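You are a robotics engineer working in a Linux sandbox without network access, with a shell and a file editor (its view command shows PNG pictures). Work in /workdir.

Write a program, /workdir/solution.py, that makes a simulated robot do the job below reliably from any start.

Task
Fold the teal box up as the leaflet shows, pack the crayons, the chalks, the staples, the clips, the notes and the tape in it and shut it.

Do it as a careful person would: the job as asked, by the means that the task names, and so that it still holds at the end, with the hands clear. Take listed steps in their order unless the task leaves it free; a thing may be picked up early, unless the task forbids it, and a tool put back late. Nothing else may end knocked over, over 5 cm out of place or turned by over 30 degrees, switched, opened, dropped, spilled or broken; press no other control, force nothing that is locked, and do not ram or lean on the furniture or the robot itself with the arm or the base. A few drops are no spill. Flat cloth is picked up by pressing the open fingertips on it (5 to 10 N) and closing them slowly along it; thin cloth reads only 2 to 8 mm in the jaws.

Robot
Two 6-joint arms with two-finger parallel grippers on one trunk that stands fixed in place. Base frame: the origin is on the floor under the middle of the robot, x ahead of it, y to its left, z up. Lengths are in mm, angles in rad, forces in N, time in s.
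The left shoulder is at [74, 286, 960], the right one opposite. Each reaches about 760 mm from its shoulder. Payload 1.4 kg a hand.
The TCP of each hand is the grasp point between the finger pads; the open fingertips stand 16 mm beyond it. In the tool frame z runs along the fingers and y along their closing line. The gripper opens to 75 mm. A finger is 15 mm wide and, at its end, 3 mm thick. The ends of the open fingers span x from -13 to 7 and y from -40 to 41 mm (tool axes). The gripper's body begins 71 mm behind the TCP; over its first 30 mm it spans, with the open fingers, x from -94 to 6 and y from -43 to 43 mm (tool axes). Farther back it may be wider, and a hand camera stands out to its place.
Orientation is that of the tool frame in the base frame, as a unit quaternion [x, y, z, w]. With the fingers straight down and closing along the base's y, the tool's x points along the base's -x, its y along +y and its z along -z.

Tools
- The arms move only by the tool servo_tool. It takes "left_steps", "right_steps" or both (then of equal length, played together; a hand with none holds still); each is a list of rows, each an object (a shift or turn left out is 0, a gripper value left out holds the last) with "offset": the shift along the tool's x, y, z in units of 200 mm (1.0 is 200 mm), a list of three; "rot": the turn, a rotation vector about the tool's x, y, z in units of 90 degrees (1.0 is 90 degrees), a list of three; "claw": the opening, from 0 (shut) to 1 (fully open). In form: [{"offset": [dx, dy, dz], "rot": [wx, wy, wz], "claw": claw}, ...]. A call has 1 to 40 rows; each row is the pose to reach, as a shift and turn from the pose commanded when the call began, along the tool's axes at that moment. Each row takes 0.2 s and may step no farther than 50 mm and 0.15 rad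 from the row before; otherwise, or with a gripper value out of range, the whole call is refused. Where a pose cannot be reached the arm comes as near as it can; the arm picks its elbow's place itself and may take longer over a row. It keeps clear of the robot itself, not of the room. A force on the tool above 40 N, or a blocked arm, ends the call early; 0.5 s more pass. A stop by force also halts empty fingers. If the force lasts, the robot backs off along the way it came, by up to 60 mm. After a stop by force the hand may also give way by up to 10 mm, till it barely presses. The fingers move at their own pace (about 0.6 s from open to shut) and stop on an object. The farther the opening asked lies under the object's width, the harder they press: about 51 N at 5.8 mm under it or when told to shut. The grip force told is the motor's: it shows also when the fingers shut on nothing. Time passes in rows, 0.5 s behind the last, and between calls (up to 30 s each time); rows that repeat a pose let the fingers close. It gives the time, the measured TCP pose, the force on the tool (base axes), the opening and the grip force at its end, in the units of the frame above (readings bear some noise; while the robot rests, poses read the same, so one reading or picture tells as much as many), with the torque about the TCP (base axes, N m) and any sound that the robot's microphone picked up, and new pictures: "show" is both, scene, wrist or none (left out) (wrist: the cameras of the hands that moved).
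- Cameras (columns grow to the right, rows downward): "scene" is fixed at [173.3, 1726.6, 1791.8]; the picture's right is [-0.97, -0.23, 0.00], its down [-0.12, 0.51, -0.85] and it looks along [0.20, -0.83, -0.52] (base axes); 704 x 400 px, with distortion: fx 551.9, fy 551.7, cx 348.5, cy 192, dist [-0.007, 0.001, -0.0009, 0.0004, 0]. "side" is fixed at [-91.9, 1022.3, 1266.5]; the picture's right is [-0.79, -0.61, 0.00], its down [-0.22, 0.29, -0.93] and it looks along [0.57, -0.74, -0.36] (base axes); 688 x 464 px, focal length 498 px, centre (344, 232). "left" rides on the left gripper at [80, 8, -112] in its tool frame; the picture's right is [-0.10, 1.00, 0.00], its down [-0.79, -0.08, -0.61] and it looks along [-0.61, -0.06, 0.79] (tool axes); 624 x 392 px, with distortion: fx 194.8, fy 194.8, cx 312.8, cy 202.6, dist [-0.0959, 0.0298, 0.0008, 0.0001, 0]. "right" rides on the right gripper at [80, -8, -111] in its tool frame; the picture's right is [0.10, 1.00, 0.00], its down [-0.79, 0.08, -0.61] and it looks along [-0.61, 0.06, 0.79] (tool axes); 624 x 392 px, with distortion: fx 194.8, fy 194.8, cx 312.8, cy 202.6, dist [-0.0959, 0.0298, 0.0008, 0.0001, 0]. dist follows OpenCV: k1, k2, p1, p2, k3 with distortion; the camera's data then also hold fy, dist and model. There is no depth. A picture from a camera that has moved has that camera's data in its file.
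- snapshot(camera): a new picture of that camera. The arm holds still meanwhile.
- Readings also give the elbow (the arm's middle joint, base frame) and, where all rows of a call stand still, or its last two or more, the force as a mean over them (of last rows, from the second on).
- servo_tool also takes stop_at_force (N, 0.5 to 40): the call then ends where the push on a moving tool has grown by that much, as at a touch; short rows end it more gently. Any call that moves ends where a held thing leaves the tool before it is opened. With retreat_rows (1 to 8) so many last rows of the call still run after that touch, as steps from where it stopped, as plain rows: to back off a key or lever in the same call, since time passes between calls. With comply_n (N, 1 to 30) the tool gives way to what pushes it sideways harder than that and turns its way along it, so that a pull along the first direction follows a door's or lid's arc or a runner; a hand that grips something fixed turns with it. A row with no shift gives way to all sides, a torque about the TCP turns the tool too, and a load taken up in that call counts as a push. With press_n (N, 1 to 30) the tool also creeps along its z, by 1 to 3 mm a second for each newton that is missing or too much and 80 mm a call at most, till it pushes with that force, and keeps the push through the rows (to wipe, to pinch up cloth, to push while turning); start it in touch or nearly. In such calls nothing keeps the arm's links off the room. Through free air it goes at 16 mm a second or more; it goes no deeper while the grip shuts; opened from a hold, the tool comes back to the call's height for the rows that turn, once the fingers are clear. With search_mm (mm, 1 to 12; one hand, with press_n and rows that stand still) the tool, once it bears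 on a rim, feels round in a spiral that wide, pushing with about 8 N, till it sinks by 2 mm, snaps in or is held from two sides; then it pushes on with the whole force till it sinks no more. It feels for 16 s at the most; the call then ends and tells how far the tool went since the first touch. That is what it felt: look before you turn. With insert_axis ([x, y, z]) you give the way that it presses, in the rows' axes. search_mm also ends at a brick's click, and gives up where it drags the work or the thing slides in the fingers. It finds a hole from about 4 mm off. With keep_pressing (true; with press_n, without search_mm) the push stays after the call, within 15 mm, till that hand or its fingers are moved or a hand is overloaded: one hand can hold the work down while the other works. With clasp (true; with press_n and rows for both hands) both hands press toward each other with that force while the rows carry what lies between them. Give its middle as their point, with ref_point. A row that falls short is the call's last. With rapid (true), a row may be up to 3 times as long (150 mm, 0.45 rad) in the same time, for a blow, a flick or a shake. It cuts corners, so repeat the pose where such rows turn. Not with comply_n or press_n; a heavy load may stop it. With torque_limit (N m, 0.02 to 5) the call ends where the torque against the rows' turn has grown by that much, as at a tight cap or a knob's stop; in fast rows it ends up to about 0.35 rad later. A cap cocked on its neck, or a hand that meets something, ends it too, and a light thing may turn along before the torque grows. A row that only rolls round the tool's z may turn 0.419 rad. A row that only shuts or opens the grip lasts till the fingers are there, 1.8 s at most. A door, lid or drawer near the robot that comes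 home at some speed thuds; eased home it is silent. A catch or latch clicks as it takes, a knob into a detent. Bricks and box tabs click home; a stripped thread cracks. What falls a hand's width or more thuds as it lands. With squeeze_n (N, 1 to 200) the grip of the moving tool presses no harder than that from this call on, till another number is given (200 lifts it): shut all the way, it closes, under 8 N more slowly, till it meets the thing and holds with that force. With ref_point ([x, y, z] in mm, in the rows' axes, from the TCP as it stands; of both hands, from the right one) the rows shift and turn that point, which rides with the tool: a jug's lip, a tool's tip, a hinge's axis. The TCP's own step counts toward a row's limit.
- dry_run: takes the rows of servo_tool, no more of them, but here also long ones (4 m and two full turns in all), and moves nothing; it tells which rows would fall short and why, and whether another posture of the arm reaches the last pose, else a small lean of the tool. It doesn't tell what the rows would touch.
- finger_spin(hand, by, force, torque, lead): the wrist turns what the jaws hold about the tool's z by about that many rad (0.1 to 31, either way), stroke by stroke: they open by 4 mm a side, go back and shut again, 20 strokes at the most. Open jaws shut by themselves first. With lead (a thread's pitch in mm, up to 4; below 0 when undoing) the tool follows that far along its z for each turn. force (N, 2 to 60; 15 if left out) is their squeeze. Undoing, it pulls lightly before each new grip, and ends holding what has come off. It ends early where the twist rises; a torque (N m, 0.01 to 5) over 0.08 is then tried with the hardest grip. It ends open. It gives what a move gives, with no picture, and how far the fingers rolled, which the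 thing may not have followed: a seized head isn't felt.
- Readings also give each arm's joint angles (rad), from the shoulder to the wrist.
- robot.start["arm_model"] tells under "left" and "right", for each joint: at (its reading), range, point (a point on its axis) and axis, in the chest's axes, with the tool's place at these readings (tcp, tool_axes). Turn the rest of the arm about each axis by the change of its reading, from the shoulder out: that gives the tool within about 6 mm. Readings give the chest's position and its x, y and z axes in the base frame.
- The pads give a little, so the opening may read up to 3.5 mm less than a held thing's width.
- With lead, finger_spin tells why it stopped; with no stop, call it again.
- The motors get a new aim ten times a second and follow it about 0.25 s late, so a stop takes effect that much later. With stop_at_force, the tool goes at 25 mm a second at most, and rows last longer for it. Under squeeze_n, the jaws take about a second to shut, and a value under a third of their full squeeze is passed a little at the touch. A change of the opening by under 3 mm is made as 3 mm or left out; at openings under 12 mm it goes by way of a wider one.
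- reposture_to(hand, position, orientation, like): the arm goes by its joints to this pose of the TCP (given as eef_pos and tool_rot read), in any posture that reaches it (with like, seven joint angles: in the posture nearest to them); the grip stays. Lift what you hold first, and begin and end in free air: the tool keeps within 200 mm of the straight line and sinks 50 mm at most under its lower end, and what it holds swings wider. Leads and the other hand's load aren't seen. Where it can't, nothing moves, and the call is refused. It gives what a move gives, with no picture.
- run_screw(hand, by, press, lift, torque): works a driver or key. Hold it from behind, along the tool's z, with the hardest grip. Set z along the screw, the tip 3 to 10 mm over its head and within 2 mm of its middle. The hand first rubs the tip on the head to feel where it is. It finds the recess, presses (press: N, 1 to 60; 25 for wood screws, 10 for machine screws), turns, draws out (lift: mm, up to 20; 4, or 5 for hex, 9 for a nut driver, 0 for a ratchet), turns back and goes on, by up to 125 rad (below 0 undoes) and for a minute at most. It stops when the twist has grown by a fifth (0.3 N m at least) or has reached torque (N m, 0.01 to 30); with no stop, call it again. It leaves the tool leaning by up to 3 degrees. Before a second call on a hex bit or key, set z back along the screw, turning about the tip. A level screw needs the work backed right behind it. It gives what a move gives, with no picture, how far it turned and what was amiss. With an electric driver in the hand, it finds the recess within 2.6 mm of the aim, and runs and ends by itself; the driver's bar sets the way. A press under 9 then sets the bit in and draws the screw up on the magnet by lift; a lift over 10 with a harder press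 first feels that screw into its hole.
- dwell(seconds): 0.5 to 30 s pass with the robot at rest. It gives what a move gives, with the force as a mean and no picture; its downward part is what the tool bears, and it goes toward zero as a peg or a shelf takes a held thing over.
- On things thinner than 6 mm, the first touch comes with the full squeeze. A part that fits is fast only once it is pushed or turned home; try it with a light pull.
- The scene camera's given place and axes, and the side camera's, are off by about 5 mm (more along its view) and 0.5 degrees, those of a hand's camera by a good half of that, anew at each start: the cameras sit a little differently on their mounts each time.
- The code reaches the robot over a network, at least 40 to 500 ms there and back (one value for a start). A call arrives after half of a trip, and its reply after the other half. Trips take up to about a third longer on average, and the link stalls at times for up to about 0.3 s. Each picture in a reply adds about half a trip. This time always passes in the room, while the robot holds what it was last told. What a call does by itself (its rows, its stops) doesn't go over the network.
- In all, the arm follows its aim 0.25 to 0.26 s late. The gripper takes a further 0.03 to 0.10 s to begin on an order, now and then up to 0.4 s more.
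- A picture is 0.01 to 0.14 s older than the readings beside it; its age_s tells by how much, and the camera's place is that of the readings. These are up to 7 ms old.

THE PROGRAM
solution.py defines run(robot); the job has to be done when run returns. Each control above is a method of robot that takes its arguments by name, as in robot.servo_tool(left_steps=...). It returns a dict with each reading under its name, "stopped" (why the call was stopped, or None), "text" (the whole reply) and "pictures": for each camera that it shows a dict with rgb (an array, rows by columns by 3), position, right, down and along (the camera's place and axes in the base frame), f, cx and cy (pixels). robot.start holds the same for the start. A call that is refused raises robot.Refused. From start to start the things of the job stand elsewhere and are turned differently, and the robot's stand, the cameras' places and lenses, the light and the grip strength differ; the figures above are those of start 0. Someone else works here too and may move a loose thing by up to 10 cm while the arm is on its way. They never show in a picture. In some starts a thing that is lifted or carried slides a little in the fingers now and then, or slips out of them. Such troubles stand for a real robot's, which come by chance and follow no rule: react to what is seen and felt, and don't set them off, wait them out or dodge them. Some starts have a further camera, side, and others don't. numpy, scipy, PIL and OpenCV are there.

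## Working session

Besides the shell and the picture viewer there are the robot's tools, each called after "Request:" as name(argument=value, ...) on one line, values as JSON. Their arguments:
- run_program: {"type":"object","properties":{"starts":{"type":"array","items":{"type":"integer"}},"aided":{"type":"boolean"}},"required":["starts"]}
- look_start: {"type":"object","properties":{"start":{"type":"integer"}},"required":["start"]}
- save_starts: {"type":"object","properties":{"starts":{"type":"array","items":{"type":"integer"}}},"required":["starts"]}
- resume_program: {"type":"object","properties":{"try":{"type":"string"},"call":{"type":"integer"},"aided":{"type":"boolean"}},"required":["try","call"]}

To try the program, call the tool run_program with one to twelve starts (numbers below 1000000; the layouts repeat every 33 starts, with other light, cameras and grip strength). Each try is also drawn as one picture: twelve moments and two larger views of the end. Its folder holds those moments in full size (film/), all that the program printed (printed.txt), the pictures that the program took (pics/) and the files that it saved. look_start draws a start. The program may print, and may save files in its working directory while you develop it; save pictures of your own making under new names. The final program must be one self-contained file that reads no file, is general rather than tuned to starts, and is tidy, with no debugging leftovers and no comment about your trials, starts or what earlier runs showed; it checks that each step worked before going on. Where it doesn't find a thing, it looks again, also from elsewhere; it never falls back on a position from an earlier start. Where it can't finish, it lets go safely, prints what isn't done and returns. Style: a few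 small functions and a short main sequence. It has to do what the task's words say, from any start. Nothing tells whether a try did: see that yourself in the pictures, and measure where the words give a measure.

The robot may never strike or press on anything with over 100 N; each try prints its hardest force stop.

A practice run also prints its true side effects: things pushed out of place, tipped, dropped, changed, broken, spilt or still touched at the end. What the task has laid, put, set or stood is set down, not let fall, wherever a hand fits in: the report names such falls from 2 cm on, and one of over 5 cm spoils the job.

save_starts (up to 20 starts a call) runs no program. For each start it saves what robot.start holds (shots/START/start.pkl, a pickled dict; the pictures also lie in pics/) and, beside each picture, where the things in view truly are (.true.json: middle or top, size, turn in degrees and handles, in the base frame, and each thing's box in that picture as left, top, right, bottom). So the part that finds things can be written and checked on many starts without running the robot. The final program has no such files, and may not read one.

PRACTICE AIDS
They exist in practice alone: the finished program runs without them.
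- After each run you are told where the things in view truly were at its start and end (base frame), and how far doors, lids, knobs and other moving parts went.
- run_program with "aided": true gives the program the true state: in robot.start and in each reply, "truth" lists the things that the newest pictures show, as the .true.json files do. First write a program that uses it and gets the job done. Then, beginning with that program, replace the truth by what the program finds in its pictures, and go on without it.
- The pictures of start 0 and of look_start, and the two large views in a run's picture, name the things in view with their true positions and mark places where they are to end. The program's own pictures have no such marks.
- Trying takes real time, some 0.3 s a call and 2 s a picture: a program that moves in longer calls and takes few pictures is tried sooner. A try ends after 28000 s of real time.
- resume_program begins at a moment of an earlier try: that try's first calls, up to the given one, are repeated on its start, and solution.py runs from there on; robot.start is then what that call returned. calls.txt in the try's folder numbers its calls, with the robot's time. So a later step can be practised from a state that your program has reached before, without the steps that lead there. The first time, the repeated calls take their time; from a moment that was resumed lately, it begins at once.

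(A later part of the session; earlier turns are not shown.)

```bash
cd /workdir; cat src/d_arm.py src/z_dev.py; cat dbg.py
```

```text
# ---------------------------------------------------------------- the arms

JOINTS = [0, 1, 3, 4, 5, 6]
STIFFNESS = np.array([80, 80, 80, 10, 10, 10]) * 1e3         # N mm per rad
STICTION = np.array([4.5, 13, 10, 9, 7.5, 7.5]) / 1e3        # rad by which a joint trails its command
PLATFORM_FRONT, PLATFORM_LEVELS = 140, (845, 905)             # what the arms stand on
FINGER_END, JAWS = 16.0, 75.0
FINGER_OUTLINE = np.array([(-27.1, 0, -28), (-6.8, 0, -2), (5.2, 0, 0), (5.2, 3.1, 0), (5, 5.6, -14), (5, 8.7, -30)])
FINGER = np.array([(x, y, z) for xs, ys, z in (((-7, 5), (0, 3), 0), ((-70, 6), (0, 20), -76)) for x in xs for y in ys])
BODY = np.array(list(itertools.product((-94, 8), (-45, 45), (-74, -150))))
CAMERA = np.array(list(itertools.product((55, 105), (-30, 30), (-111, -151))))
UPPER_ARM, FOREARM, WRIST, ELBOW_BEND = 264.0, 252.2, 74.0, 0.2402

# Balls that stand for the arm: their middles, seen from the end of their link, and their radii.
FOREARM_BALLS = np.array([(0, 0, -170, 30), (0, 0, -80, 36), (0, 0, 0, 46)])
WRIST_BALLS = np.array([(-6, 0, -55, 46), (-72, 0, 0, 33)])
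HAND_BALLS = np.array([(-46, 0, -165, 35), (-44, 0, -112, 32), (87, 0, -142, 14), (-85, 50, -85, 15), (-85, -50, -85, 15),
                       (0, 48, -83, 12), (0, -48, -83, 12), (35, 0, -135, 14), (-30, 0, -35, 32), (0, 0, -5, 30)])
RADII = np.float32(np.vstack([FOREARM_BALLS, WRIST_BALLS, HAND_BALLS])[:, 3])
CUBE = np.array(list(itertools.product((-1, 1), repeat=3)))

Aim = collections.namedtuple('Aim', 'pose gap push', defaults=(None, None, (0, 0, 0)))


def hand_parts(gap):
    """The corners of the fingers, the gripper's body and the camera, in the frame of the fingertips."""
    return [(FINGER + Y * gap / 2) * [1, side, 1] for side in (1, -1)] + [BODY, CAMERA]


def pointing(point, yaw, pitch=0, roll=0):
    """The fingertips at a point, pointing down and by pitch toward yaw."""
    return pose(Rotation.from_euler('ZYZ', [yaw, 180 - pitch, roll], degrees=True).as_matrix(), point)


class Arm:
    """One arm: its kinematics, what was learnt of its errors and what it was last told.  Poses are the fingertips'."""

    def __init__(self, start, name):
        model = start['arm_model'][name]
        chest = np.round(start['chest position'], -1)
        self.name = name
        self.axes, self.pivots = unit(np.array(model['axis'])[JOINTS]), np.array(model['point'])[JOINTS] + chest
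        self.twists = [np.vstack([np.c_[np.cross(np.eye(3), axis), np.cross(pivot, axis)], np.zeros(4)])
                       for axis, pivot in zip(self.axes, self.pivots)]
        self.sign = np.sign(self.axes[0, 2])
        self.rest = np.array(model['at'])[JOINTS]
        self.low, self.high = np.array(model['range'])[JOINTS].T
        tool = Rotation.from_matrix(np.array(model['tool_axes']).T).as_matrix()
        self.home = pose(tool, model['tcp'] + chest) @ shift(0, 0, FINGER_END)
        self.shoulder = np.r_[self.pivots[0, :2], self.pivots[1, 2]]
        outward = 50 * np.sign(self.shoulder[1])
        self.parked = pointing(self.shoulder + apply(turn(Z, outward), [235, 0, 10]), outward)
        self.offsets, self.middles = np.zeros(6), self.balls_at_rest()
        self.gap, self.load, self.most_give, self.margin = JAWS, None, 92, 40
        self.note(start)
        self.restart()
        self.lens = View(start['pictures'][name])
        self.mount = inv(self.command @ shift(0, 0, FINGER_END)) @ self.lens.pose
        self.hide_hand(self.lens)

    def balls_at_rest(self):
        """The middles of the balls of the forearm, the wrist and the hand at the start."""
        slopes = np.degrees(np.cumsum(self.rest[1:4]) - [0, ELBOW_BEND, 0])
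        base = shift(*self.shoulder) @ turn(Z, np.degrees(self.rest[0]) * self.sign) @ shift(20, 0, 0)
        ends = np.cumsum([turn(Y, slope)[:3, 2] * length for slope, length in zip(slopes, (UPPER_ARM, FOREARM, WRIST))], 0)
        frames = [base @ shift(*end) @ turn(Y, slope) for end, slope in zip(ends[1:], slopes[1:])] + [self.home]
        return [apply(frame, balls[:, :3]) for frame, balls in zip(frames, (FOREARM_BALLS, WRIST_BALLS, HAND_BALLS))]

    def note(self, reply):
        self.read = np.array(reply[self.name + '_joint angles'])[JOINTS]
        self.opening = reply[self.name + '_opening']
        self.force = np.array(reply[self.name + '_wrist_force'])
        self.measured = pose(Rotation.from_quat(reply[self.name + '_tool_rot']).as_matrix(), reply[self.name + '_eef_pos'])

    def restart(self, stopped=True):
        """Go on from where the arm has got to.  After a stop the robot too takes that for the commanded pose."""
        self.command, self.goal = self.measured if stopped else self.command, self.tip()
        self.joints, self.lead, self.push = self.read, np.zeros(6), np.zeros(3)

    def links(self, joints):
        """How each link has moved from where it was at the start."""
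        angles = np.moveaxis(joints - self.rest, -1, 0)[..., None, None]
        turns = [np.eye(4) + np.sin(angle) * twist + (1 - np.cos(angle)) * (twist @ twist)
                 for twist, angle in zip(self.twists, angles)]
        return list(itertools.accumulate(turns, np.matmul))

    def tip(self, joints=None):
        return self.links((self.read if joints is None else joints) + self.offsets)[-1] @ self.home

    def solve(self, poses):
        """The joints for each of the poses, and how much room each leaves to the arm's limits (rad)."""
        sign, upper, fore, bend = self.sign, UPPER_ARM, FOREARM, ELBOW_BEND
        across, along = poses[..., :3, 0], poses[..., :3, 2]
        wrist = poses[..., :3, 3] - 44 * across - (166.4 + FINGER_END) * along - self.shoulder
        out = unit(wrist * [1, 1, 0])
        slope = np.arctan2((along * out).sum(-1), along[..., 2]) % (2 * np.pi)
        normal = out * np.cos(slope)[..., None] - Z * np.sin(slope)[..., None]
        radius = norm(wrist[..., :2], axis=-1) - 20 - WRIST * np.sin(slope)
        height = wrist[..., 2] - WRIST * np.cos(slope)
        stretch = (radius ** 2 + height ** 2 - upper ** 2 - fore ** 2) / (2 * upper * fore)
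        elbow = np.arccos(np.clip(stretch, -1, 1))
        lift = np.arctan2(radius, height) - np.arctan2(fore * np.sin(elbow), upper + fore * np.cos(elbow))
        roll = np.arctan2((across * np.cross(along, normal)).sum(-1), (across * normal).sum(-1))
        joints = np.stack([sign * np.arctan2(out[..., 1], out[..., 0]), lift, elbow + bend, slope - lift - elbow - bend,
                           np.arccos(sign * (along * np.cross(Z, out)).sum(-1)), sign * roll], -1) - self.offsets
        room = np.minimum(joints - self.low, self.high - joints).min(-1)
        return joints, np.minimum(room, 2 * (0.98 - stretch))

    def balls(self, joints, push=None):
        """The middles of the balls that stand for the arm at these joints, or where it is told to go so as to push."""
        links = self.links(joints + self.offsets + (0 if push is None else self.give(joints, push)))
        return np.concatenate([spots_at(links[link], middles) for link, middles in zip((2, 3, 5), self.middles)], -2)

    def room(self, poses, down=0):
        """The room that each pose leaves to the arm's limits, to its own foot and, as it bears down, to the platform."""
        joints, room = self.solve(poses)
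        balls = self.balls(joints[room > 0], -down * Z if down else None)
        slab = np.hypot(np.maximum(balls[..., 0] - PLATFORM_FRONT, 0), np.maximum(abs(balls[..., 2] - 829) - 10, 0)) - RADII
        foot = norm(np.maximum(balls - self.shoulder - 40 * Z, [-np.inf, -np.inf, 0]), axis=-1) - RADII
        room[room > 0] = np.minimum(room[room > 0], (np.minimum(slab.min(-1), foot[:, 3:].min(-1) - 38) - self.margin) / 100)
        return room

    def nearest(self, target):
        """The joints for a pose, the hand leaning and rolling just as much as it takes to get there."""
        leans = np.radians(np.r_[0:70:0.25, 0:-50:-0.25])
        poses = np.repeat(target[None], len(leans), 0)
        side = unit(np.cross(target[:3, 3] - self.shoulder, Z))
        poses[:, :3, :3] = Rotation.from_rotvec(np.outer(leans, side)).as_matrix() @ target[:3, :3]
        for _ in range(2):
            roll = self.solve(poses)[0][:, 5]
            excess = (roll - np.clip(roll, self.low[5] + 0.04, self.high[5] - 0.04)) * self.sign
            poses[:, :3, :3] = poses[:, :3, :3] @ Rotation.from_rotvec(np.outer(-excess, Z)).as_matrix()
        joints, room = self.solve(poses)
        return np.clip(joints[np.argmin(abs(leans) + 1e3 * np.maximum(0.02 - room, 0))], self.low, self.high)

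    def line(self, aims, step):
        """Rows of joints, gap and push that go straight from aim to aim, by step mm at a time."""
        rows = []
        for target, gap, push in aims:
            target, push = self.goal if target is None else target, np.array(push, float)
            self.gap = self.gap if gap is None else gap
            distance, angle = apart(self.goal, target)
            count = int(np.ceil(max(distance / step, angle / min(7, 0.6 * step), norm(push - self.push) / 3, 1)))
            rows += [(self.nearest(blend(self.goal, target, part)), self.gap, self.push + (push - self.push) * part)
                     for part in np.arange(1, count + 1) / count]
            self.goal, self.push = target, push
        return rows

    def swing(self, target, gap=None):
        """Rows that go to a pose joint by joint, never lower than at either end."""
        ends = np.array([self.nearest(self.goal), self.nearest(target)])
        self.goal, self.push, self.gap = self.tip(ends[1]), np.zeros(3), self.gap if gap is None else gap
        heights = [self.tip(joints)[2, 3] for joints in ends]
        count = int(np.ceil(max(apart(self.tip(ends[0]), self.goal)[0] / 35, np.ptp(ends, axis=0).max() / 0.11, 1)))
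        rows = []
        for part in np.arange(1, count + 1) / count:
            joints = ends[0] + (ends[1] - ends[0]) * part
            sag = heights[0] + (heights[1] - heights[0]) * part - self.tip(joints)[2, 3]
            rows.append((self.nearest(shift(0, 0, sag) @ self.tip(joints)) if sag > 1 else joints, self.gap, self.push))
        return rows

    def give(self, joints, push):
        """How far the soft joints give under a push, short of where the robot would take the arm for blocked."""
        links = self.links(joints)
        point = links[-1][..., :3, :] @ self.home[:, 3]
        slopes = np.stack([np.cross(link[..., :3, :3] @ axis, point - link[..., :3, :] @ np.r_[pivot, 1])
                           for link, axis, pivot in zip(links, self.axes, self.pivots)], -2)
        bend = (slopes * push[..., None, :]).sum(-1) / STIFFNESS
        return bend * np.minimum(1, self.most_give / np.maximum(norm(bend[..., None, :] @ slopes, axis=-1), 1))

    def order(self, joints, push):
        """The pose to command so that the soft joints come to these angles and press with this force."""
        self.lead = np.clip(self.lead + 3 * (joints - self.joints), -STICTION, STICTION)
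        self.joints = joints
        asked = joints + self.lead + self.give(joints, push)
        return self.links(np.clip(asked, self.low + 0.006, self.high - 0.006))[-1] @ self.home @ shift(0, 0, -FINGER_END)

    def rows(self, orders):
        """The rows of a call that takes the arm through these poses and gaps."""
        moves, self.command = [(inv(self.command) @ command, gap) for command, gap in orders], orders[-1][0]
        return [{'offset': list(move[:3, 3] / 200), 'rot': list(rotvec(move[:3, :3]) / (np.pi / 2)),
                 'claw': float(np.clip(gap / JAWS, 0, 1))} for move, gap in moves]

    def hide_hand(self, view):
        for corners in hand_parts(self.opening)[:3]:
            view.hide(view.project(apply(inv(self.mount), corners)))

    def view(self, picture):
        """The hand camera's picture, placed by the corrected kinematics and with the robot itself masked."""
        view = View(picture)
        view.pose = self.tip() @ self.mount
        self.hide_hand(view)
        pixels = np.argwhere(view.clear[::8, ::8])[:, ::-1] * 8
        for height in (level for level in PLATFORM_LEVELS if level < view.pose[2, 3]):
            for x, y in pixels[view.on_plane(pixels, height)[:, 0] < PLATFORM_FRONT]:
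                view.clear[max(y - 6, 0):y + 7, max(x - 6, 0):x + 7] = 0
        return view

    def fit_mount(self, views):
        """Correct the camera's place on the hand by where the open fingers show in these pictures."""
        dark = -np.mean([view.rgb.max(2) for view in views], 0)
        corners = FINGER_OUTLINE + Y * self.opening / 2
        pieces = [(a + (b - a) * part, unit(b - a)) for a, b in zip(corners, corners[1:])
                  for part in (np.linspace(0.15, 0.85, 6) if norm(b - a) > 5 else [0.5])]
        points, along = (np.vstack([part, part * [1, -1, 1]]) for part in map(np.array, zip(*pieces)))
        points, along, change = apply(inv(self.mount), points), along @ self.mount[:3, :3], np.zeros(3)
        outward = np.cross(unit(points), along) * np.repeat([-1, 1], len(pieces))[:, None]
        for reach in (12, 8, 4, 2):
            pixels, normals = views[0].outline(points - change, along, outward)
            edges, fall = find_edges(dark, pixels, normals, reach)
            change = settle(lambda x: ((views[0].project(points - x) - edges) * normals).sum(1)[fall > 6],
                            change, np.full(3, 4.0), reach / 8)[0]
        self.mount = self.mount @ shift(*change)


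class Rig:
    """Both arms, moved through the robot's calls."""

    def __init__(self, robot):
        self.robot = robot
        self.left, self.right = self.arms = [Arm(robot.start, name) for name in ('left', 'right')]
        self.clicks = 0

    def note(self, reply):
        self.clicks += reply['text'].count('click')
        for arm in self.arms:
            arm.note(reply)

    def other(self, arm):
        return self.right if arm is self.left else self.left

    def play(self, tracks, **options):
        """Play each arm's rows together."""
        count = max(map(len, tracks.values()))
        rows = [{arm: rows[min(index, len(rows) - 1)] for arm, rows in tracks.items()} for index in range(count)]
        self.send([{arm: (arm.order(joints, push), gap) for arm, (joints, gap, push) in row.items()} for row in rows], options)

    def send(self, orders, options):
        """Send poses and gaps to the robot in steps that it takes.  Card that slips from the jaws is no reason to stop."""
        steps, last = [], {arm: arm.command for arm in orders[0]}
        for order in orders:
            pieces = 1 + int(max(max(np.divide(apart(last[arm], order[arm][0]), (48, 8.2))) for arm in order))
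            steps += [{arm: (blend(last[arm], command, (piece + 1) / pieces), gap) for arm, (command, gap) in order.items()}
                      for piece in range(pieces)]
            last = {arm: command for arm, (command, _) in order.items()}
        for index in range(0, len(steps), 40):
            batch = steps[index:index + 40]
            reply = self.robot.servo_tool(**{arm.name + '_steps': arm.rows([step[arm] for step in batch]) for arm in last}, **options)
            self.note(reply)
            slipped = re.search(r'row (\d+).*held thing left', reply['text'])
            if slipped and not any(arm.load for arm in self.arms):
                held = {arm: (arm.command, arm.gap) for arm in self.arms}
                for arm in self.arms:
                    arm.command = arm.measured
                    self.anchor(arm)
                return self.send([{**held, **step} for step in steps[index + int(slipped[1]):] or [steps[-1]]], options)
            stopped = 'now the measured one' in reply['text']
            if stopped or 'out of reach' in reply['text']:
                for arm in self.arms if stopped else last:
                    arm.most_give = max(arm.most_give - 7 * (arm in last and 'blocked' in reply['text']), 70)
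                    arm.margin = min(arm.margin + 8 * (arm in last and "robot's body" in reply['text']), 64)
                    arm.restart(stopped)
                raise Stopped

    def anchor(self, arm):
        """Tell the arm its whole pose anew: after a stop it is not known exactly what it aims at."""
        self.note(self.robot.reposture_to(
            hand=arm.name, position=list(arm.command[:3, 3]), like=list(np.insert(arm.read, 2, 0)),
            orientation=list(Rotation.from_matrix(arm.command[:3, :3]).as_quat())))

    def move(self, arm, aims, step=25, **options):
        self.play({arm: arm.line(aims, step)}, **options)

    def wait(self, seconds):
        self.note(self.robot.dwell(seconds=seconds))

    def picture(self, arm):
        """What a hand's camera sees once the arm has come to rest."""
        self.wait(0.5)
        view, other = arm.view(self.robot.snapshot(camera=arm.name)['pictures'][arm.name]), self.other(arm)
        parts = [apply(other.tip(), corners) for corners in hand_parts(other.opening)]
        parts += [middle + max(radius, 40) * CUBE for middle, radius in zip(other.balls(other.read), RADII[:7])]
        for corners in (apply(inv(view.pose), corners) for corners in parts):
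            if corners[:, 2].min() > 10:
                view.hide(view.project(corners))
        return view
def trace(*args):
    pass


def mark(*args):
    pass
from sol import *
import sol
np.set_printoptions(precision=1,suppress=True,linewidth=200)
def overlay(v,frame,angles,sc=1.5,text=''):
    im=np.ascontiguousarray(cv2.resize(np.clip(v.rgb*1.5*(.7+.3*v.clear[...,None]),0,255).astype(np.uint8),None,fx=sc,fy=sc,interpolation=cv2.INTER_CUBIC)[:,:,::-1])
    for u in visible_rim(v,inv(v.pose)@frame@panel_frames(angles))[2]: cv2.circle(im,tuple(np.int32(((u+.5)*sc-.5)*8)),8,(0,0,255),-1,cv2.LINE_AA,3)
    cv2.putText(im,text,(5,20),0,.7,(0,255,255),2); return im
import pickle,time,sys
LIMIT=[1e18]
class Proxy:
    """counts calls, keeps truth"""
    def __init__(s,rb,n=0,T=None): s.rb=rb; s.start=rb.start; s.Refused=rb.Refused; s.n=n; s.T=T or {}; s.fresh={}; s.note(rb.start)
    def note(s,r):
        s.r=r
        if r.get('truth'): s.fresh={t['name'].replace('teal box ',''):t for t in r['truth']}; s.T.update(s.fresh)
    def __getattr__(s,f):
        def call(**k):
            if time.time()>LIMIT[0]: raise TimeoutError
            r=getattr(s.rb,f)(**k); s.n+=1; s.note(r)
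            ex=[l for l in r['text'].split('\n') if l and not l.startswith(('left_','right_','chest','time_s','left joints','right joints','stops so far'))]
            if f=='servo_tool' and (ex or r['stopped']): print('  !',s.n,[e[:150] for e in ex])
            return r
        return call
    def ang(s):
        b=s.fresh.get('teal box'); sh=lambda k:''.join(w[0] for w in k.split()) if ' ' in k else k
        return ' '.join(f"{sh(k)}:{t['now']:.0f}" for k,t in s.fresh.items() if abs(t.get('now',0))>=1)+(f" box {b['centre'][0]:.0f},{b['centre'][1]:.0f},{b['centre'][2]:.0f} {b['yaw']:.0f} t{b['tilt']:.0f}" if b else '')
View.__getstate__=lambda s:{k:v for k,v in s.__dict__.items() if k in('pose','focal','centre','dist','clear')}
Job.__getstate__=lambda s:{k:v for k,v in s.__dict__.items() if k!='robot'}
SH=lambda k:''.join(w[0] for w in k.split()) if ' ' in k else k
_fit=sol.fit_box; LAST={}
def fit_box_(*a,**k):
    r=_fit(*a,**k); LAST[id(r[0])]=r; return r
sol.fit_box=fit_box_
_measure=sol.measure
def measure_(job,arm,view,*a,**k):
    before=job.frame; LAST.clear(); res=_measure(job,arm,view,*a,**k); ok=res is not None; rb=job.robot; r=LAST.get(id(job.frame)) or list(LAST.values())[-1]
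    p=arm.tip()[:3,3]; d=apply(job.frame@inv(before),p)-p
    if VERB[0] or not ok: print(f"{rb.n} see{arm.name[0]} {'ok' if ok else 'BAD'} {r[3]:.2f}/{np.divide(*Coverage(view,r[0],r[1]).mismatch(r[1])):.2f} d{d}",*[f'{SH(k)}:{v:.0f}' for k,v in r[1].items() if abs(v)>2],'|',rb.ang())
    cv2.imwrite(f'k_{rb.n:03d}_{arm.name}.jpg',overlay(view,r[0],r[1],1,f'{rb.n} see')); pickle.dump((view.pose,np.packbits(view.clear),before,r,dict(rb.T),arm.tip()),open(f'm_{rb.n:03d}.pkl','wb'))
    return res
sol.measure=measure=measure_; VERB=[1]
def keep(rb,cam,tag):
    r=rb.snapshot(camera=cam); im=np.ascontiguousarray(np.clip(r['pictures'][cam]['rgb'][:,:,::-1]*1.5,0,255).astype(np.uint8)); cv2.putText(im,f'{rb.n} {tag}',(5,20),0,.7,(0,255,255),2); cv2.imwrite(f'k_{rb.n:03d}_{cam}.jpg',im)
def trace(job,arm,tag,cam=None):
    if job is None or arm is None: return print('  ',tag)
    rb=job.robot
    if tag.startswith(('choose','arrange')): return print('  ',arm.name,tag)
    if TRACE[0]: keep(rb,cam or arm.name,tag)
    print(rb.n,tag,arm.name[0],job.local(arm)[:3,3],'F',arm.force@job.frame[:3,:3],'o',arm.opening,rb.ang() if TRACE[0] else '')
sol.trace=trace; TRACE=[1]
def mark(job,tag=''):
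    rb=job.robot; pickle.dump((job,rb.n,rb.T),open(f'st_{rb.n}.pkl','wb')); print(f'== {rb.n} {tag}')
sol.mark=mark
def begin(robot,src=None):
    if not src: return Job(Proxy(robot))
    job,n,T=pickle.load(open(f'/workdir/runs/{src[0]}/st_{src[1]}.pkl','rb')); job.robot=Proxy(robot,n,T)
    if getattr(job,'airspace',None) is None: stub_map(job,283,(545,-195,40),(700,330))
    job.__dict__.setdefault('things',{}); job.__dict__.setdefault('packed',[])
    if type(robot).__name__=='Mock': robot.sync(job)
    return job

def lag(job,arm,tag=''):
    arm.note(job.robot.dwell(seconds=0.5)); a,b=arm.tip(),arm.tip(arm.joints); print(job.robot.n,'lag',tag,arm.name,(a-b)[:3,3],np.degrees(rotvec(a[:3,:3]@b[:3,:3].T)))

def stub_map(job,edge,board,leaf):
    g=np.dstack([*np.mgrid[:250,:350]*4+MAP_CORNER[:,None,None],np.zeros((250,350))])
    q=apply(inv(on_table(*board)),g); bad=(abs(q[...,0])<105)&(abs(q[...,1])<130)|(g[...,0]>leaf[0])&(g[...,1]>leaf[1])
    job.edge=edge; job.clearing=cv2.distanceTransform(np.uint8(~bad),cv2.DIST_L2,5)*4
    job.airspace=cv2.distanceTransform(np.uint8(~((g[...,0]>leaf[0])&(g[...,1]>leaf[1]))),cv2.DIST_L2,5)*4

def full(robot,src=None,steps=None,minutes=999):
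    """whole job with a log file; prints a short summary"""
    import builtins,traceback,io
    LIMIT[0]=time.time()+60*minutes; out=sys.stdout; sys.stdout=log=open('log.txt','w',buffering=1); notes=[]; t0=time.time()
    def wrapstep(name):
        f=getattr(sol,name)
        def g(job,*a,**k):
            n=job.robot.n; print(f'#### {n} {name}',*[x for x in a if isinstance(x,str)]); r=f(job,*a,**k)
            if name in TOP: notes.append(f'{name[:9]}:{job.robot.n}'); mark(job,name)
            return r
        setattr(sol,name,g)
    TOP=('get_bearings','fold_sides','fold_front','lock_wall','fold_back','pack_all','shut_lid')
    for name in TOP+('crease','fold_ear','raise_wall','pack','recover','seek','roll_flap','lower_lid'): wrapstep(name)
    try:
        if src or steps:
            job=begin(robot,src); job.__dict__.setdefault('clicks',0)
            for st in steps: sol.persist(job,getattr(sol,st) if isinstance(st,str) else st)
        else: sol.run(Proxy(robot))
    except Exception: traceback.print_exc(file=log)
    sys.stdout=out; log.close(); L=open('log.txt').read().split('\n')
    print(*notes,f'{time.time()-t0:.0f}s stops',sum('stopped in' in l for l in L),'BAD',sum(' BAD ' in l for l in L)); print(L[-2][:200])
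```

```bash
cd /workdir; cat src/e_look.py; cat src/g_fold.py
```

```text
# ---------------------------------------------------------------- looking at the box

GLANCES = [(5, 0), (25, 0), (10, 60), (10, -60)]             # the hand's pitch and roll when it looks at the box


class Job(Rig):
    """The rig with what is known of the box and its surroundings."""

    def __init__(self, robot):
        super().__init__(robot)
        self.frame = on_table(400, 200, -90)
        self.angles = dict.fromkeys(NAMES, 0.0)
        self.things, self.misfit = {}, np.zeros(len(NAMES))
        self.edge = self.clearing = self.airspace = None

    def holds(self, arm):
        """Whether an arm has a thing in its jaws."""
        return arm.load is not None and abs(arm.opening + 1 - THINGS[arm.load].size[1]) < 6

    def local(self, arm):
        """An arm's fingertips in the box frame."""
        return inv(self.frame) @ arm.tip()

    def panel(self, name, changes={}):
        """A panel's pose in the box frame, with some angles changed."""
        return panel_frames({**self.angles, **changes})[NAMES.index(name)]

    def rim(self, changes={}):
        return carried(panel_frames({**self.angles, **changes})[RIM_PANEL], RIM_POINT)

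    def raised(self, but=(), changes={}):
        """Points on the rims of the panels that stand off the table, in the box frame."""
        wanted = (self.rim(changes)[:, 2] > 8) & ~np.isin(RIM_PANEL, [NAMES.index(name) for name in but])
        return np.vstack([-Z * 1e3, self.rim(changes)[wanted][::2]])

    def travel(self, arm, target, gap=None):
        """Go to a pose, by way of a height at which the hand clears the box unless it is near.  A load is kept low."""
        def ends(height):
            return [shift(0, 0, max(TABLE + height - spot[2, 3], 0)) @ spot for spot in (arm.goal, target)]

        def is_clear(height):
            route = arm.tip(np.linspace(*map(arm.nearest, ends(height)), 16))
            return clearance(inv(self.frame) @ route, JAWS, self.rim()[::2]).min() > 25

        top = 0 if max(apart(arm.goal, target)) < 20 else int(max(self.rim()[:, 2].max(), 40)) + 35
        start, end = ends(next(filter(is_clear, range(85, top, 15) if arm.load else ()), top))
        self.play({arm: arm.line([Aim(start)], 35) + arm.swing(end, gap) + arm.line([Aim(target)], 35)})

    def aims(self, poses, gap=None, down=0):
        return [Aim(self.frame @ local, gap, -down * Z) for local in poses]

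    def placed(self, aims):
        """Aims given in the box frame, for where the box now lies."""
        return [Aim(self.frame @ local, gap, self.frame[:3, :3] @ push) for local, gap, push in aims]

    def from_shoulder(self, arm, point, pitch=0, roll=0):
        """The pose in the box frame at a point of it, leaning away from the arm's shoulder."""
        return pointing(point, heading(point - apply(inv(self.frame), arm.shoulder)), pitch, roll)


def measure(job, arm, view, guesses=({},), scores=0, tilt=1.0):
    """Fit the box to a view, which adds to the scores of the guesses at its angles; gives them if it shows well."""
    pivot, place, unsure = job.local(arm)[:3, 3], place_of(job.frame), list(guesses[0])
    loose = {name: 4 if name in unsure else 2 for name in NAMES if name in unsure or 4 < abs(job.angles[name]) != 90}
    for patch in (patch for name in THINGS for patch in patches(view, name)):
        view.hide(patch, 4)
    for widely in (False, True):
        if widely:
            around = itertools.product(range(-120, 121, 30), range(-120, 121, 30), range(-36, 37, 12))
            place = search_box([view], job.angles, place + np.array(list(around)))[0]
        frame = fit_box(view, on_table(*place), job.angles, {}, (24, 16, 8), pivot, tilt, unsure)[0]
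        frame, angles, _, _ = fit_box(view, frame, job.angles, loose, (8, 4), pivot, tilt, unsure)
        total = scores + (evidence(view, frame, angles, guesses) if unsure else np.zeros(1))
        angles.update(guesses[total.argmax()])
        frame, angles, spread, share = fit_box(view, on_table(*place_of(frame)), angles, loose, (8, 6, 4, 2), pivot, tilt)
        wrong, seen = Coverage(view, frame, angles).mismatch(angles)
        if share - 4 * wrong / seen > 0.55 and spread[3:6].max() < max(4, pivot[2] / 30):
            job.frame, job.angles = frame, angles
            return total
    panels, _, pixels, normals = visible_rim(view, inv(view.pose) @ frame @ panel_frames(angles))
    job.misfit += np.bincount(panels, 1.0 - 2 * teal_edges(view, pixels, normals, 2)[1], len(NAMES))


def viewpoint(job, arm, guesses, visited):
    """A new pose of the hand from which much of the box shows, and the rim of the panel in question tells its angle."""
    name = next(iter(guesses[0]), 'floor')
    middle = job.rim()[np.isin(RIM_PANEL, NAMES.index(name))].mean(0) * [0.8, 0.8, 0]
    height = max(job.rim(guess)[:, 2].max() for guess in (guesses[0], guesses[len(guesses) // 2], guesses[-1])) + 60
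    poses = job.frame @ np.array([job.from_shoulder(arm, middle + [x, y, max(height, 140 + 12 * len(visited))], pitch, roll)
                                  for x in (-90, 0, 90) for y in (-90, 0, 90) for pitch, roll in GLANCES])
    bent = panel_frames({**job.angles, name: job.angles[name] + 8 * (name != 'floor')})

    def worth(hand):
        camera, eye = inv(hand @ arm.mount) @ job.frame, apply(inv(job.frame) @ hand, arm.mount[:3, 3])
        panels, flat, pixels, normals = visible_rim(arm.lens, camera @ panel_frames(job.angles))
        shifts = abs(((arm.lens.project(carried((camera @ bent)[panels], flat)) - pixels) * normals).sum(1))
        likeness = max([(unit(eye - middle) @ unit(before - middle)) for before in visited], default=0)
        return (np.sqrt(np.minimum(shifts[panels == NAMES.index(name)] / 4, 1).sum()) + 0.3 * np.sqrt(len(panels))
                - apart(arm.goal, hand)[1] / 100 - 60 * max(likeness - 0.88, 0)), eye

    hardship = strain(arm.room(poses)) + 3 * intrusion(job, poses)
    best = max(poses[hardship <= hardship.min() + 6], key=lambda hand: worth(hand)[0])
    visited.append(worth(best)[1])
    return best


def examine(job, arm, guesses=({},), patient=True):
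    """Look from one place after another till the pictures agree on a guess at the box's angles; tells whether it showed."""
    scores, shown, visited, before = np.zeros(len(guesses)), 0, [], dict(job.angles)
    firsts = np.array([next(iter(guess.values()), 0) for guess in guesses])
    job.angles.update(guesses[len(guesses) // 2])
    job.misfit = np.zeros(len(NAMES))
    for index in range(6):
        attempt(job, job.travel, arm, viewpoint(job, arm, guesses, visited))
        total = measure(job, arm, job.picture(arm), guesses, scores)
        if total is not None:
            scores, shown = total, shown + 1
            rivals = scores[abs(firsts - firsts[scores.argmax()]) > 10]
            trace(job, None, f'evidence {firsts[scores.argmax()]:.0f} by {scores.max() - rivals.max(initial=-999):.0f}')
            if not len(rivals) or shown > 1 and scores.max() - rivals.max() > 44 - 12 * shown:
                return True
        elif index == 2 and patient and not shown:
            name = NAMES[job.misfit[1:].argmax() + 1]
            if examine(job, arm, outcomes(job, name, -48 * ('ear' in name), 108), False) and name in guesses[0]:
                return True
    job.angles = job.angles if shown else before
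    return shown > 0


def outcomes(job, name, low, high):
    """Guesses at a panel's angle.  A side that was pressed far over has pushed its unfolded ears outward."""
    ears = [ear for ear in NAMES if PANELS[ear][0] == name and name in SIDES and job.angles[ear] < 8]
    return [{name: angle, **dict.fromkeys(ears, splay)} for angle in np.arange(low, high + 1, 4.0)
            for splay in ((0, -12, -24, -36, -48) if ears and angle > 74 else (0,))]


def look(job, arm):
    """Measure the box from where the hand is, or else from above; tells by how much it was off there."""
    here, before = arm.goal[:3, 3], job.frame
    require(measure(job, arm, job.picture(arm)) is not None or examine(job, arm), 'the box was lost from sight')
    return norm(apply(job.frame @ inv(before), here) - here)


def hover(job, arm, local, gap, height=60):
    """Bring the hand over a pose in the box frame, measuring the box from there till it stays put."""
    for _ in range(4):
        job.travel(arm, job.frame @ shift(0, 0, height) @ local, gap)
        if look(job, arm) < 12:
            return job.travel(arm, job.frame @ shift(0, 0, height) @ local, gap)
    raise Failed('the box does not lie still')


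def park(job, arm):
    if apart(arm.goal, arm.parked)[0] > 20:
        job.travel(arm, arm.parked)


def recover(job):
    """After a stop: let go, raise the hands that are near the box, apart if need be, and tell each arm its pose anew."""
    def move(arm, *aims):
        with contextlib.suppress(Stopped):
            job.move(arm, aims, squeeze_n=GRIP if job.holds(arm) else 200)

    for arm in job.arms:
        move(arm, *[Aim(None, 0 if job.holds(arm) else min(arm.opening + 25, JAWS))] * 3)
    for aside, arm in itertools.product((0, 0.4, 1), job.arms):
        rise, away = TABLE + 150 - arm.goal[2, 3], unit((arm.goal - job.other(arm).goal)[:3, 3] * [1, 1, 0])
        if rise > 10:
            move(arm, Aim(shift(*rise * (Z + aside * away)) @ arm.goal))
    for arm in job.arms:
        try:
            job.anchor(arm)
        except job.robot.Refused:
            with contextlib.suppress(Stopped, job.robot.Refused):
                park(job, arm)
                job.anchor(arm)


def attempt(job, step, *details):
    """Do a step; if a move of it is cut short, get the hands free."""
    try:
        step(*details)
    except Stopped:
        recover(job)


def find_blank(job):
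    """Find the flat blank in the first pictures, or else in new ones from above the table."""
    pictures = job.robot.start['pictures']
    views = [arm.view(pictures[arm.name]) for arm in job.arms]
    views += [View(picture) for name, picture in pictures.items() if name not in ('left', 'right')]
    places = list(itertools.product(range(250, 650, 50), range(-400, 500, 50), range(0, 360, 20)))
    for yaw in (-25, 0, -50, None):
        place, cover = search_box(views, job.angles, places)
        if cover > 0.4:
            job.frame = on_table(*place)
            return
        if yaw is not None:
            job.travel(job.left, pointing(job.left.shoulder + apply(turn(Z, yaw), [330, 0, 40]), yaw, 25))
            views = [job.picture(job.left)]
    raise Failed('the box was not found')


def calibrate(job, reach):
    """Learn both cameras' mounts and both arms' joint offsets from pictures of the flat blank, taken within a reach."""
    seen = []
    for arm, side in zip(job.arms, (1, -1)):
        views = []
        for back, height, pitch, roll in ((0, 170, 15, 0), (20, 110, 10, 60), (0, 100, 40, 10), (60, 120, 10, -60)):
            point = np.maximum(job.frame[:3, 3], [400, -np.inf, 0]) + Z * height
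            inward = (arm.shoulder - point) * [1, 1, 0]
            short = max(norm(inward) - reach, 0)
            point = apply(inv(job.frame), point + (back + short) * unit(inward))
            job.travel(arm, job.frame @ job.from_shoulder(arm, point, pitch, roll * side / (1 + short / 250)), JAWS)
            views.append(job.picture(arm))
            if measure(job, arm, views[-1], tilt=4) is not None:
                seen.append((arm, arm.read, inv(job.frame) @ views[-1].pose, place_of(job.frame)))
                job.frame = on_table(*place_of(job.frame))
        arm.fit_mount(views)
        park(job, arm)
    if any(sum(sight[0] is arm for sight in seen) < 2 for arm in job.arms):
        return False

    def misses(x):
        job.left.offsets, job.right.offsets = x[:6] / 20, x[6:12] / 20
        pairs = [(arm.tip(read), on_table(*x[12:]) @ camera @ inv(arm.mount)) for arm, read, camera, _ in seen]
        return np.concatenate([x[:12]] + [np.r_[(a - b)[:3, 3], 200 * rotvec(a[:3, :3] @ b[:3, :3].T)] for a, b in pairs])

    best = least_squares(misses, np.r_[np.zeros(12), seen[0][3]], loss='soft_l1', f_scale=2).x
    job.frame, worst = on_table(*best[12:]), abs(misses(best)[12:]).max()
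    for arm in job.arms:
        arm.goal = arm.tip(arm.joints)
    return worst < 6
# ---------------------------------------------------------------- creasing a flap with one hand

LEAN, NIP = 50, 9


class Crease:
    """A way for the jaws to stand across a hinge: one finger on the flat card, the other beyond the flap's edge."""

    def __init__(self, name, along, flip, pitch):
        _, self.outward, distance, outline = PANELS[name]
        self.length = max(np.dot(outline, self.outward[:2])) - distance
        self.force = 2.1 * np.ptp(np.dot(outline, np.cross(Z, self.outward)[:2])) / self.length
        self.hinge = self.outward * distance + abs(np.cross(Z, self.outward)) * along
        self.name, self.flip, self.pitch = name, flip, pitch

    def pose(self, inside, lean, gap, height=0):
        """The inner fingertip this far inside the hinge, the hand leaning inward over it."""
        cos, sin = cos_sin(lean)
        span, across = self.outward * cos + Z * sin, self.flip * np.cross(self.outward, Z)
        along = self.outward * sin - Z * cos
        axes = np.array([across, np.cross(along, across), along]).T @ turn(Y, -self.pitch)[:3, :3]
        corner = axes[:, 0] * (5 if self.pitch > 0 else -7 if self.pitch < 0 else 0)
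        return pose(axes, self.hinge - self.outward * inside + Z * (CARD + height) + span * gap / 2 - corner)

    def stance(self, inside, angle, depth):
        """The lean and the gap at which the outer finger holds the flap at this angle, its edge that far up the pad."""
        cos, sin = cos_sin(angle)
        edge = np.array([inside + self.length * cos, self.length * sin - CARD / 2])
        face = edge - 9 * np.array([cos, sin]) + CARD / 2 * np.array([sin, -cos])
        lean = heading(edge) - np.degrees(np.arcsin(min(depth / norm(edge), 1)))
        lean = np.clip(min(max(lean, angle - 90), heading(face)), -3, LEAN)
        crossing = (inside * sin + CARD) / np.sin(np.radians(angle - lean)) if angle > 90 + lean else 0
        return lean, max(edge @ cos_sin(lean), crossing)


def crease_ways(job, name):
    middle = 200 if 'wing' in name else 0
    options = [Crease(name, middle + along, flip, pitch)
               for along in (-16, 16) for flip in (1, -1) for pitch in range(-15, 36, 5)]
    poses = np.array([[way.pose(20, lean, 50) for lean in (-3, LEAN)] for way in options])
    free = clearance(poses, 50, job.raised([name, *(other for other in NAMES if PANELS[other][0] == name)])).min(1)
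    footing = [way.hinge + way.outward * reach for way in (options[0], options[-1]) for reach in (15, -60)]
    return Ways(options, poses, [abs(way.pitch) for way in options] + 10 * np.maximum(10 - free, 0), footing, 27, PANELS[name][1])


def stand(job, arm, way, inside, lean, gap, force):
    """Set the inner finger down on the card and press."""
    hover(job, arm, way.pose(inside, lean, gap), gap, 45)
    press(job, arm, way.pose(inside, lean, gap), gap, force)


def let_go(job, arm, way, inside, held, free):
    """Let the flap spring back, going from one lean and gap to another about the inner finger, and lift the hand off."""
    stances = np.linspace(held, free, 6)[1:]
    job.move(arm, [Aim(job.frame @ way.pose(inside, lean, gap), gap, -6 * Z) for lean, gap in stances])
    job.move(arm, job.aims([way.pose(inside, *free, height) for height in (0, 6, 70)]))


def pry(job, arm, way, extra, down=25):
    """Break a flat flap's crease: nip its cut edge against the finger on the card and rock the hand inward."""
    away = unit((way.hinge - apply(inv(job.frame), arm.shoulder)) * [1, 1, 0]) @ way.outward
    gap, lean = way.length + NIP + 5.5, -4 - 4 * max(away, 0) - extra       # the load tips the hand away from the shoulder
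    stand(job, arm, way, NIP, lean, gap, down)
    job.move(arm, job.aims([way.pose(NIP, lean, gap - 5)] * 6, 0, down), squeeze_n=22)
    job.move(arm, job.aims([way.pose(NIP, lean, gap - 6) for lean in np.linspace(lean + 8, 32, 5)], 0, down))
    job.move(arm, job.aims([way.pose(NIP, LEAN, gap - 7)], 0, down), squeeze_n=2 * way.force)
    trace(job, arm, f'pry {away:.1f} {lean:.0f}')
    let_go(job, arm, way, NIP, (LEAN, gap - 7), (10, JAWS))


def flatten(job, arm, way, inside, seconds, force=28):
    """With the outer fingertip on the flap that leans far over, press it down onto the card and let it up again."""
    def aim(angle, force):
        cos, sin = cos_sin(angle)
        radius = min(way.length - 7, inside * cos_sin(48)[1] / cos_sin(228 - angle)[1])
        tip = radius * np.array([cos, sin]) + CARD / 2 * np.array([sin, -cos - 1]) + [inside, 0]
        return job.placed([Aim(way.pose(inside, heading(tip), norm(tip)), norm(tip), -force * (Z + way.outward / 4))])[0]

    job.move(arm, [aim(angle, force) for angle in (138, 144, 150, 156, 162, 168, 174, 174, 174)], step=8, squeeze_n=200)
    job.wait(seconds)
    trace(job, arm, 'flat')
    job.move(arm, [aim(angle, force) for angle, force in ((165, 20), (150, 14), (135, 12))], step=8)


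def fold_over(job, arm, way, most, seconds=0, down=24):
    """Stand one finger on the card and carry the raised flap over with the other, like a pair of compasses."""
    start = job.angles[way.name]
    depth = 12 if start > 50 else min(way.length * cos_sin(start)[1], 30)
    inside = max(spot for spot in range(10, int(way.length) + 7) if way.stance(spot, start, depth)[1] < JAWS - 7)
    lean, gap = way.stance(inside, start, depth)
    most = min(most, LEAN + np.degrees(np.arccos(max((4 - inside * cos_sin(LEAN)[0]) / way.length, -1))))
    stand(job, arm, way, inside, lean, JAWS, down)
    stances = [(lean, opening) for opening in np.linspace(JAWS, gap, 5)]
    stances += [way.stance(inside, angle, depth) for angle in np.r_[start:most:6, [most] * 3]]
    job.move(arm, [Aim(job.frame @ way.pose(inside, lean, gap), max(gap - 4, 0), -down * Z)
                   for lean, gap in stances], squeeze_n=2.5 * way.force)
    trace(job, arm, f'fold {inside} {most:.0f} {stances[-1][0]:.0f} {stances[-1][1]:.0f}')
    if seconds:
        flatten(job, arm, way, inside, seconds)
    let_go(job, arm, way, inside, stances[-1], (max(lean, 3), JAWS))


def crease(job, name, wanted, later=(), tries=9):
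    """Bend a flap of the flat card so far over that it comes to rest at the wanted angle."""
    def step():
        arrange(job, [crease_ways(job, flap) for flap in (name, *later)])
        arm, way = choose(job, crease_ways(job, name))
        trace(job, arm, f'choose way {way.flip} {way.pitch}')
        if job.angles[name] < 8:
            pry(job, arm, way, next(extras))
        elif job.angles[name] <= 50:
            fold_over(job, arm, way, 117)
        else:
            fold_over(job, arm, way, 132 if wanted > 75 else 126, 0 if wanted < 75 else 12)

    extras = itertools.cycle((0, 2.5, -2))
    return work_on(job, name, wanted, step, tries)
```

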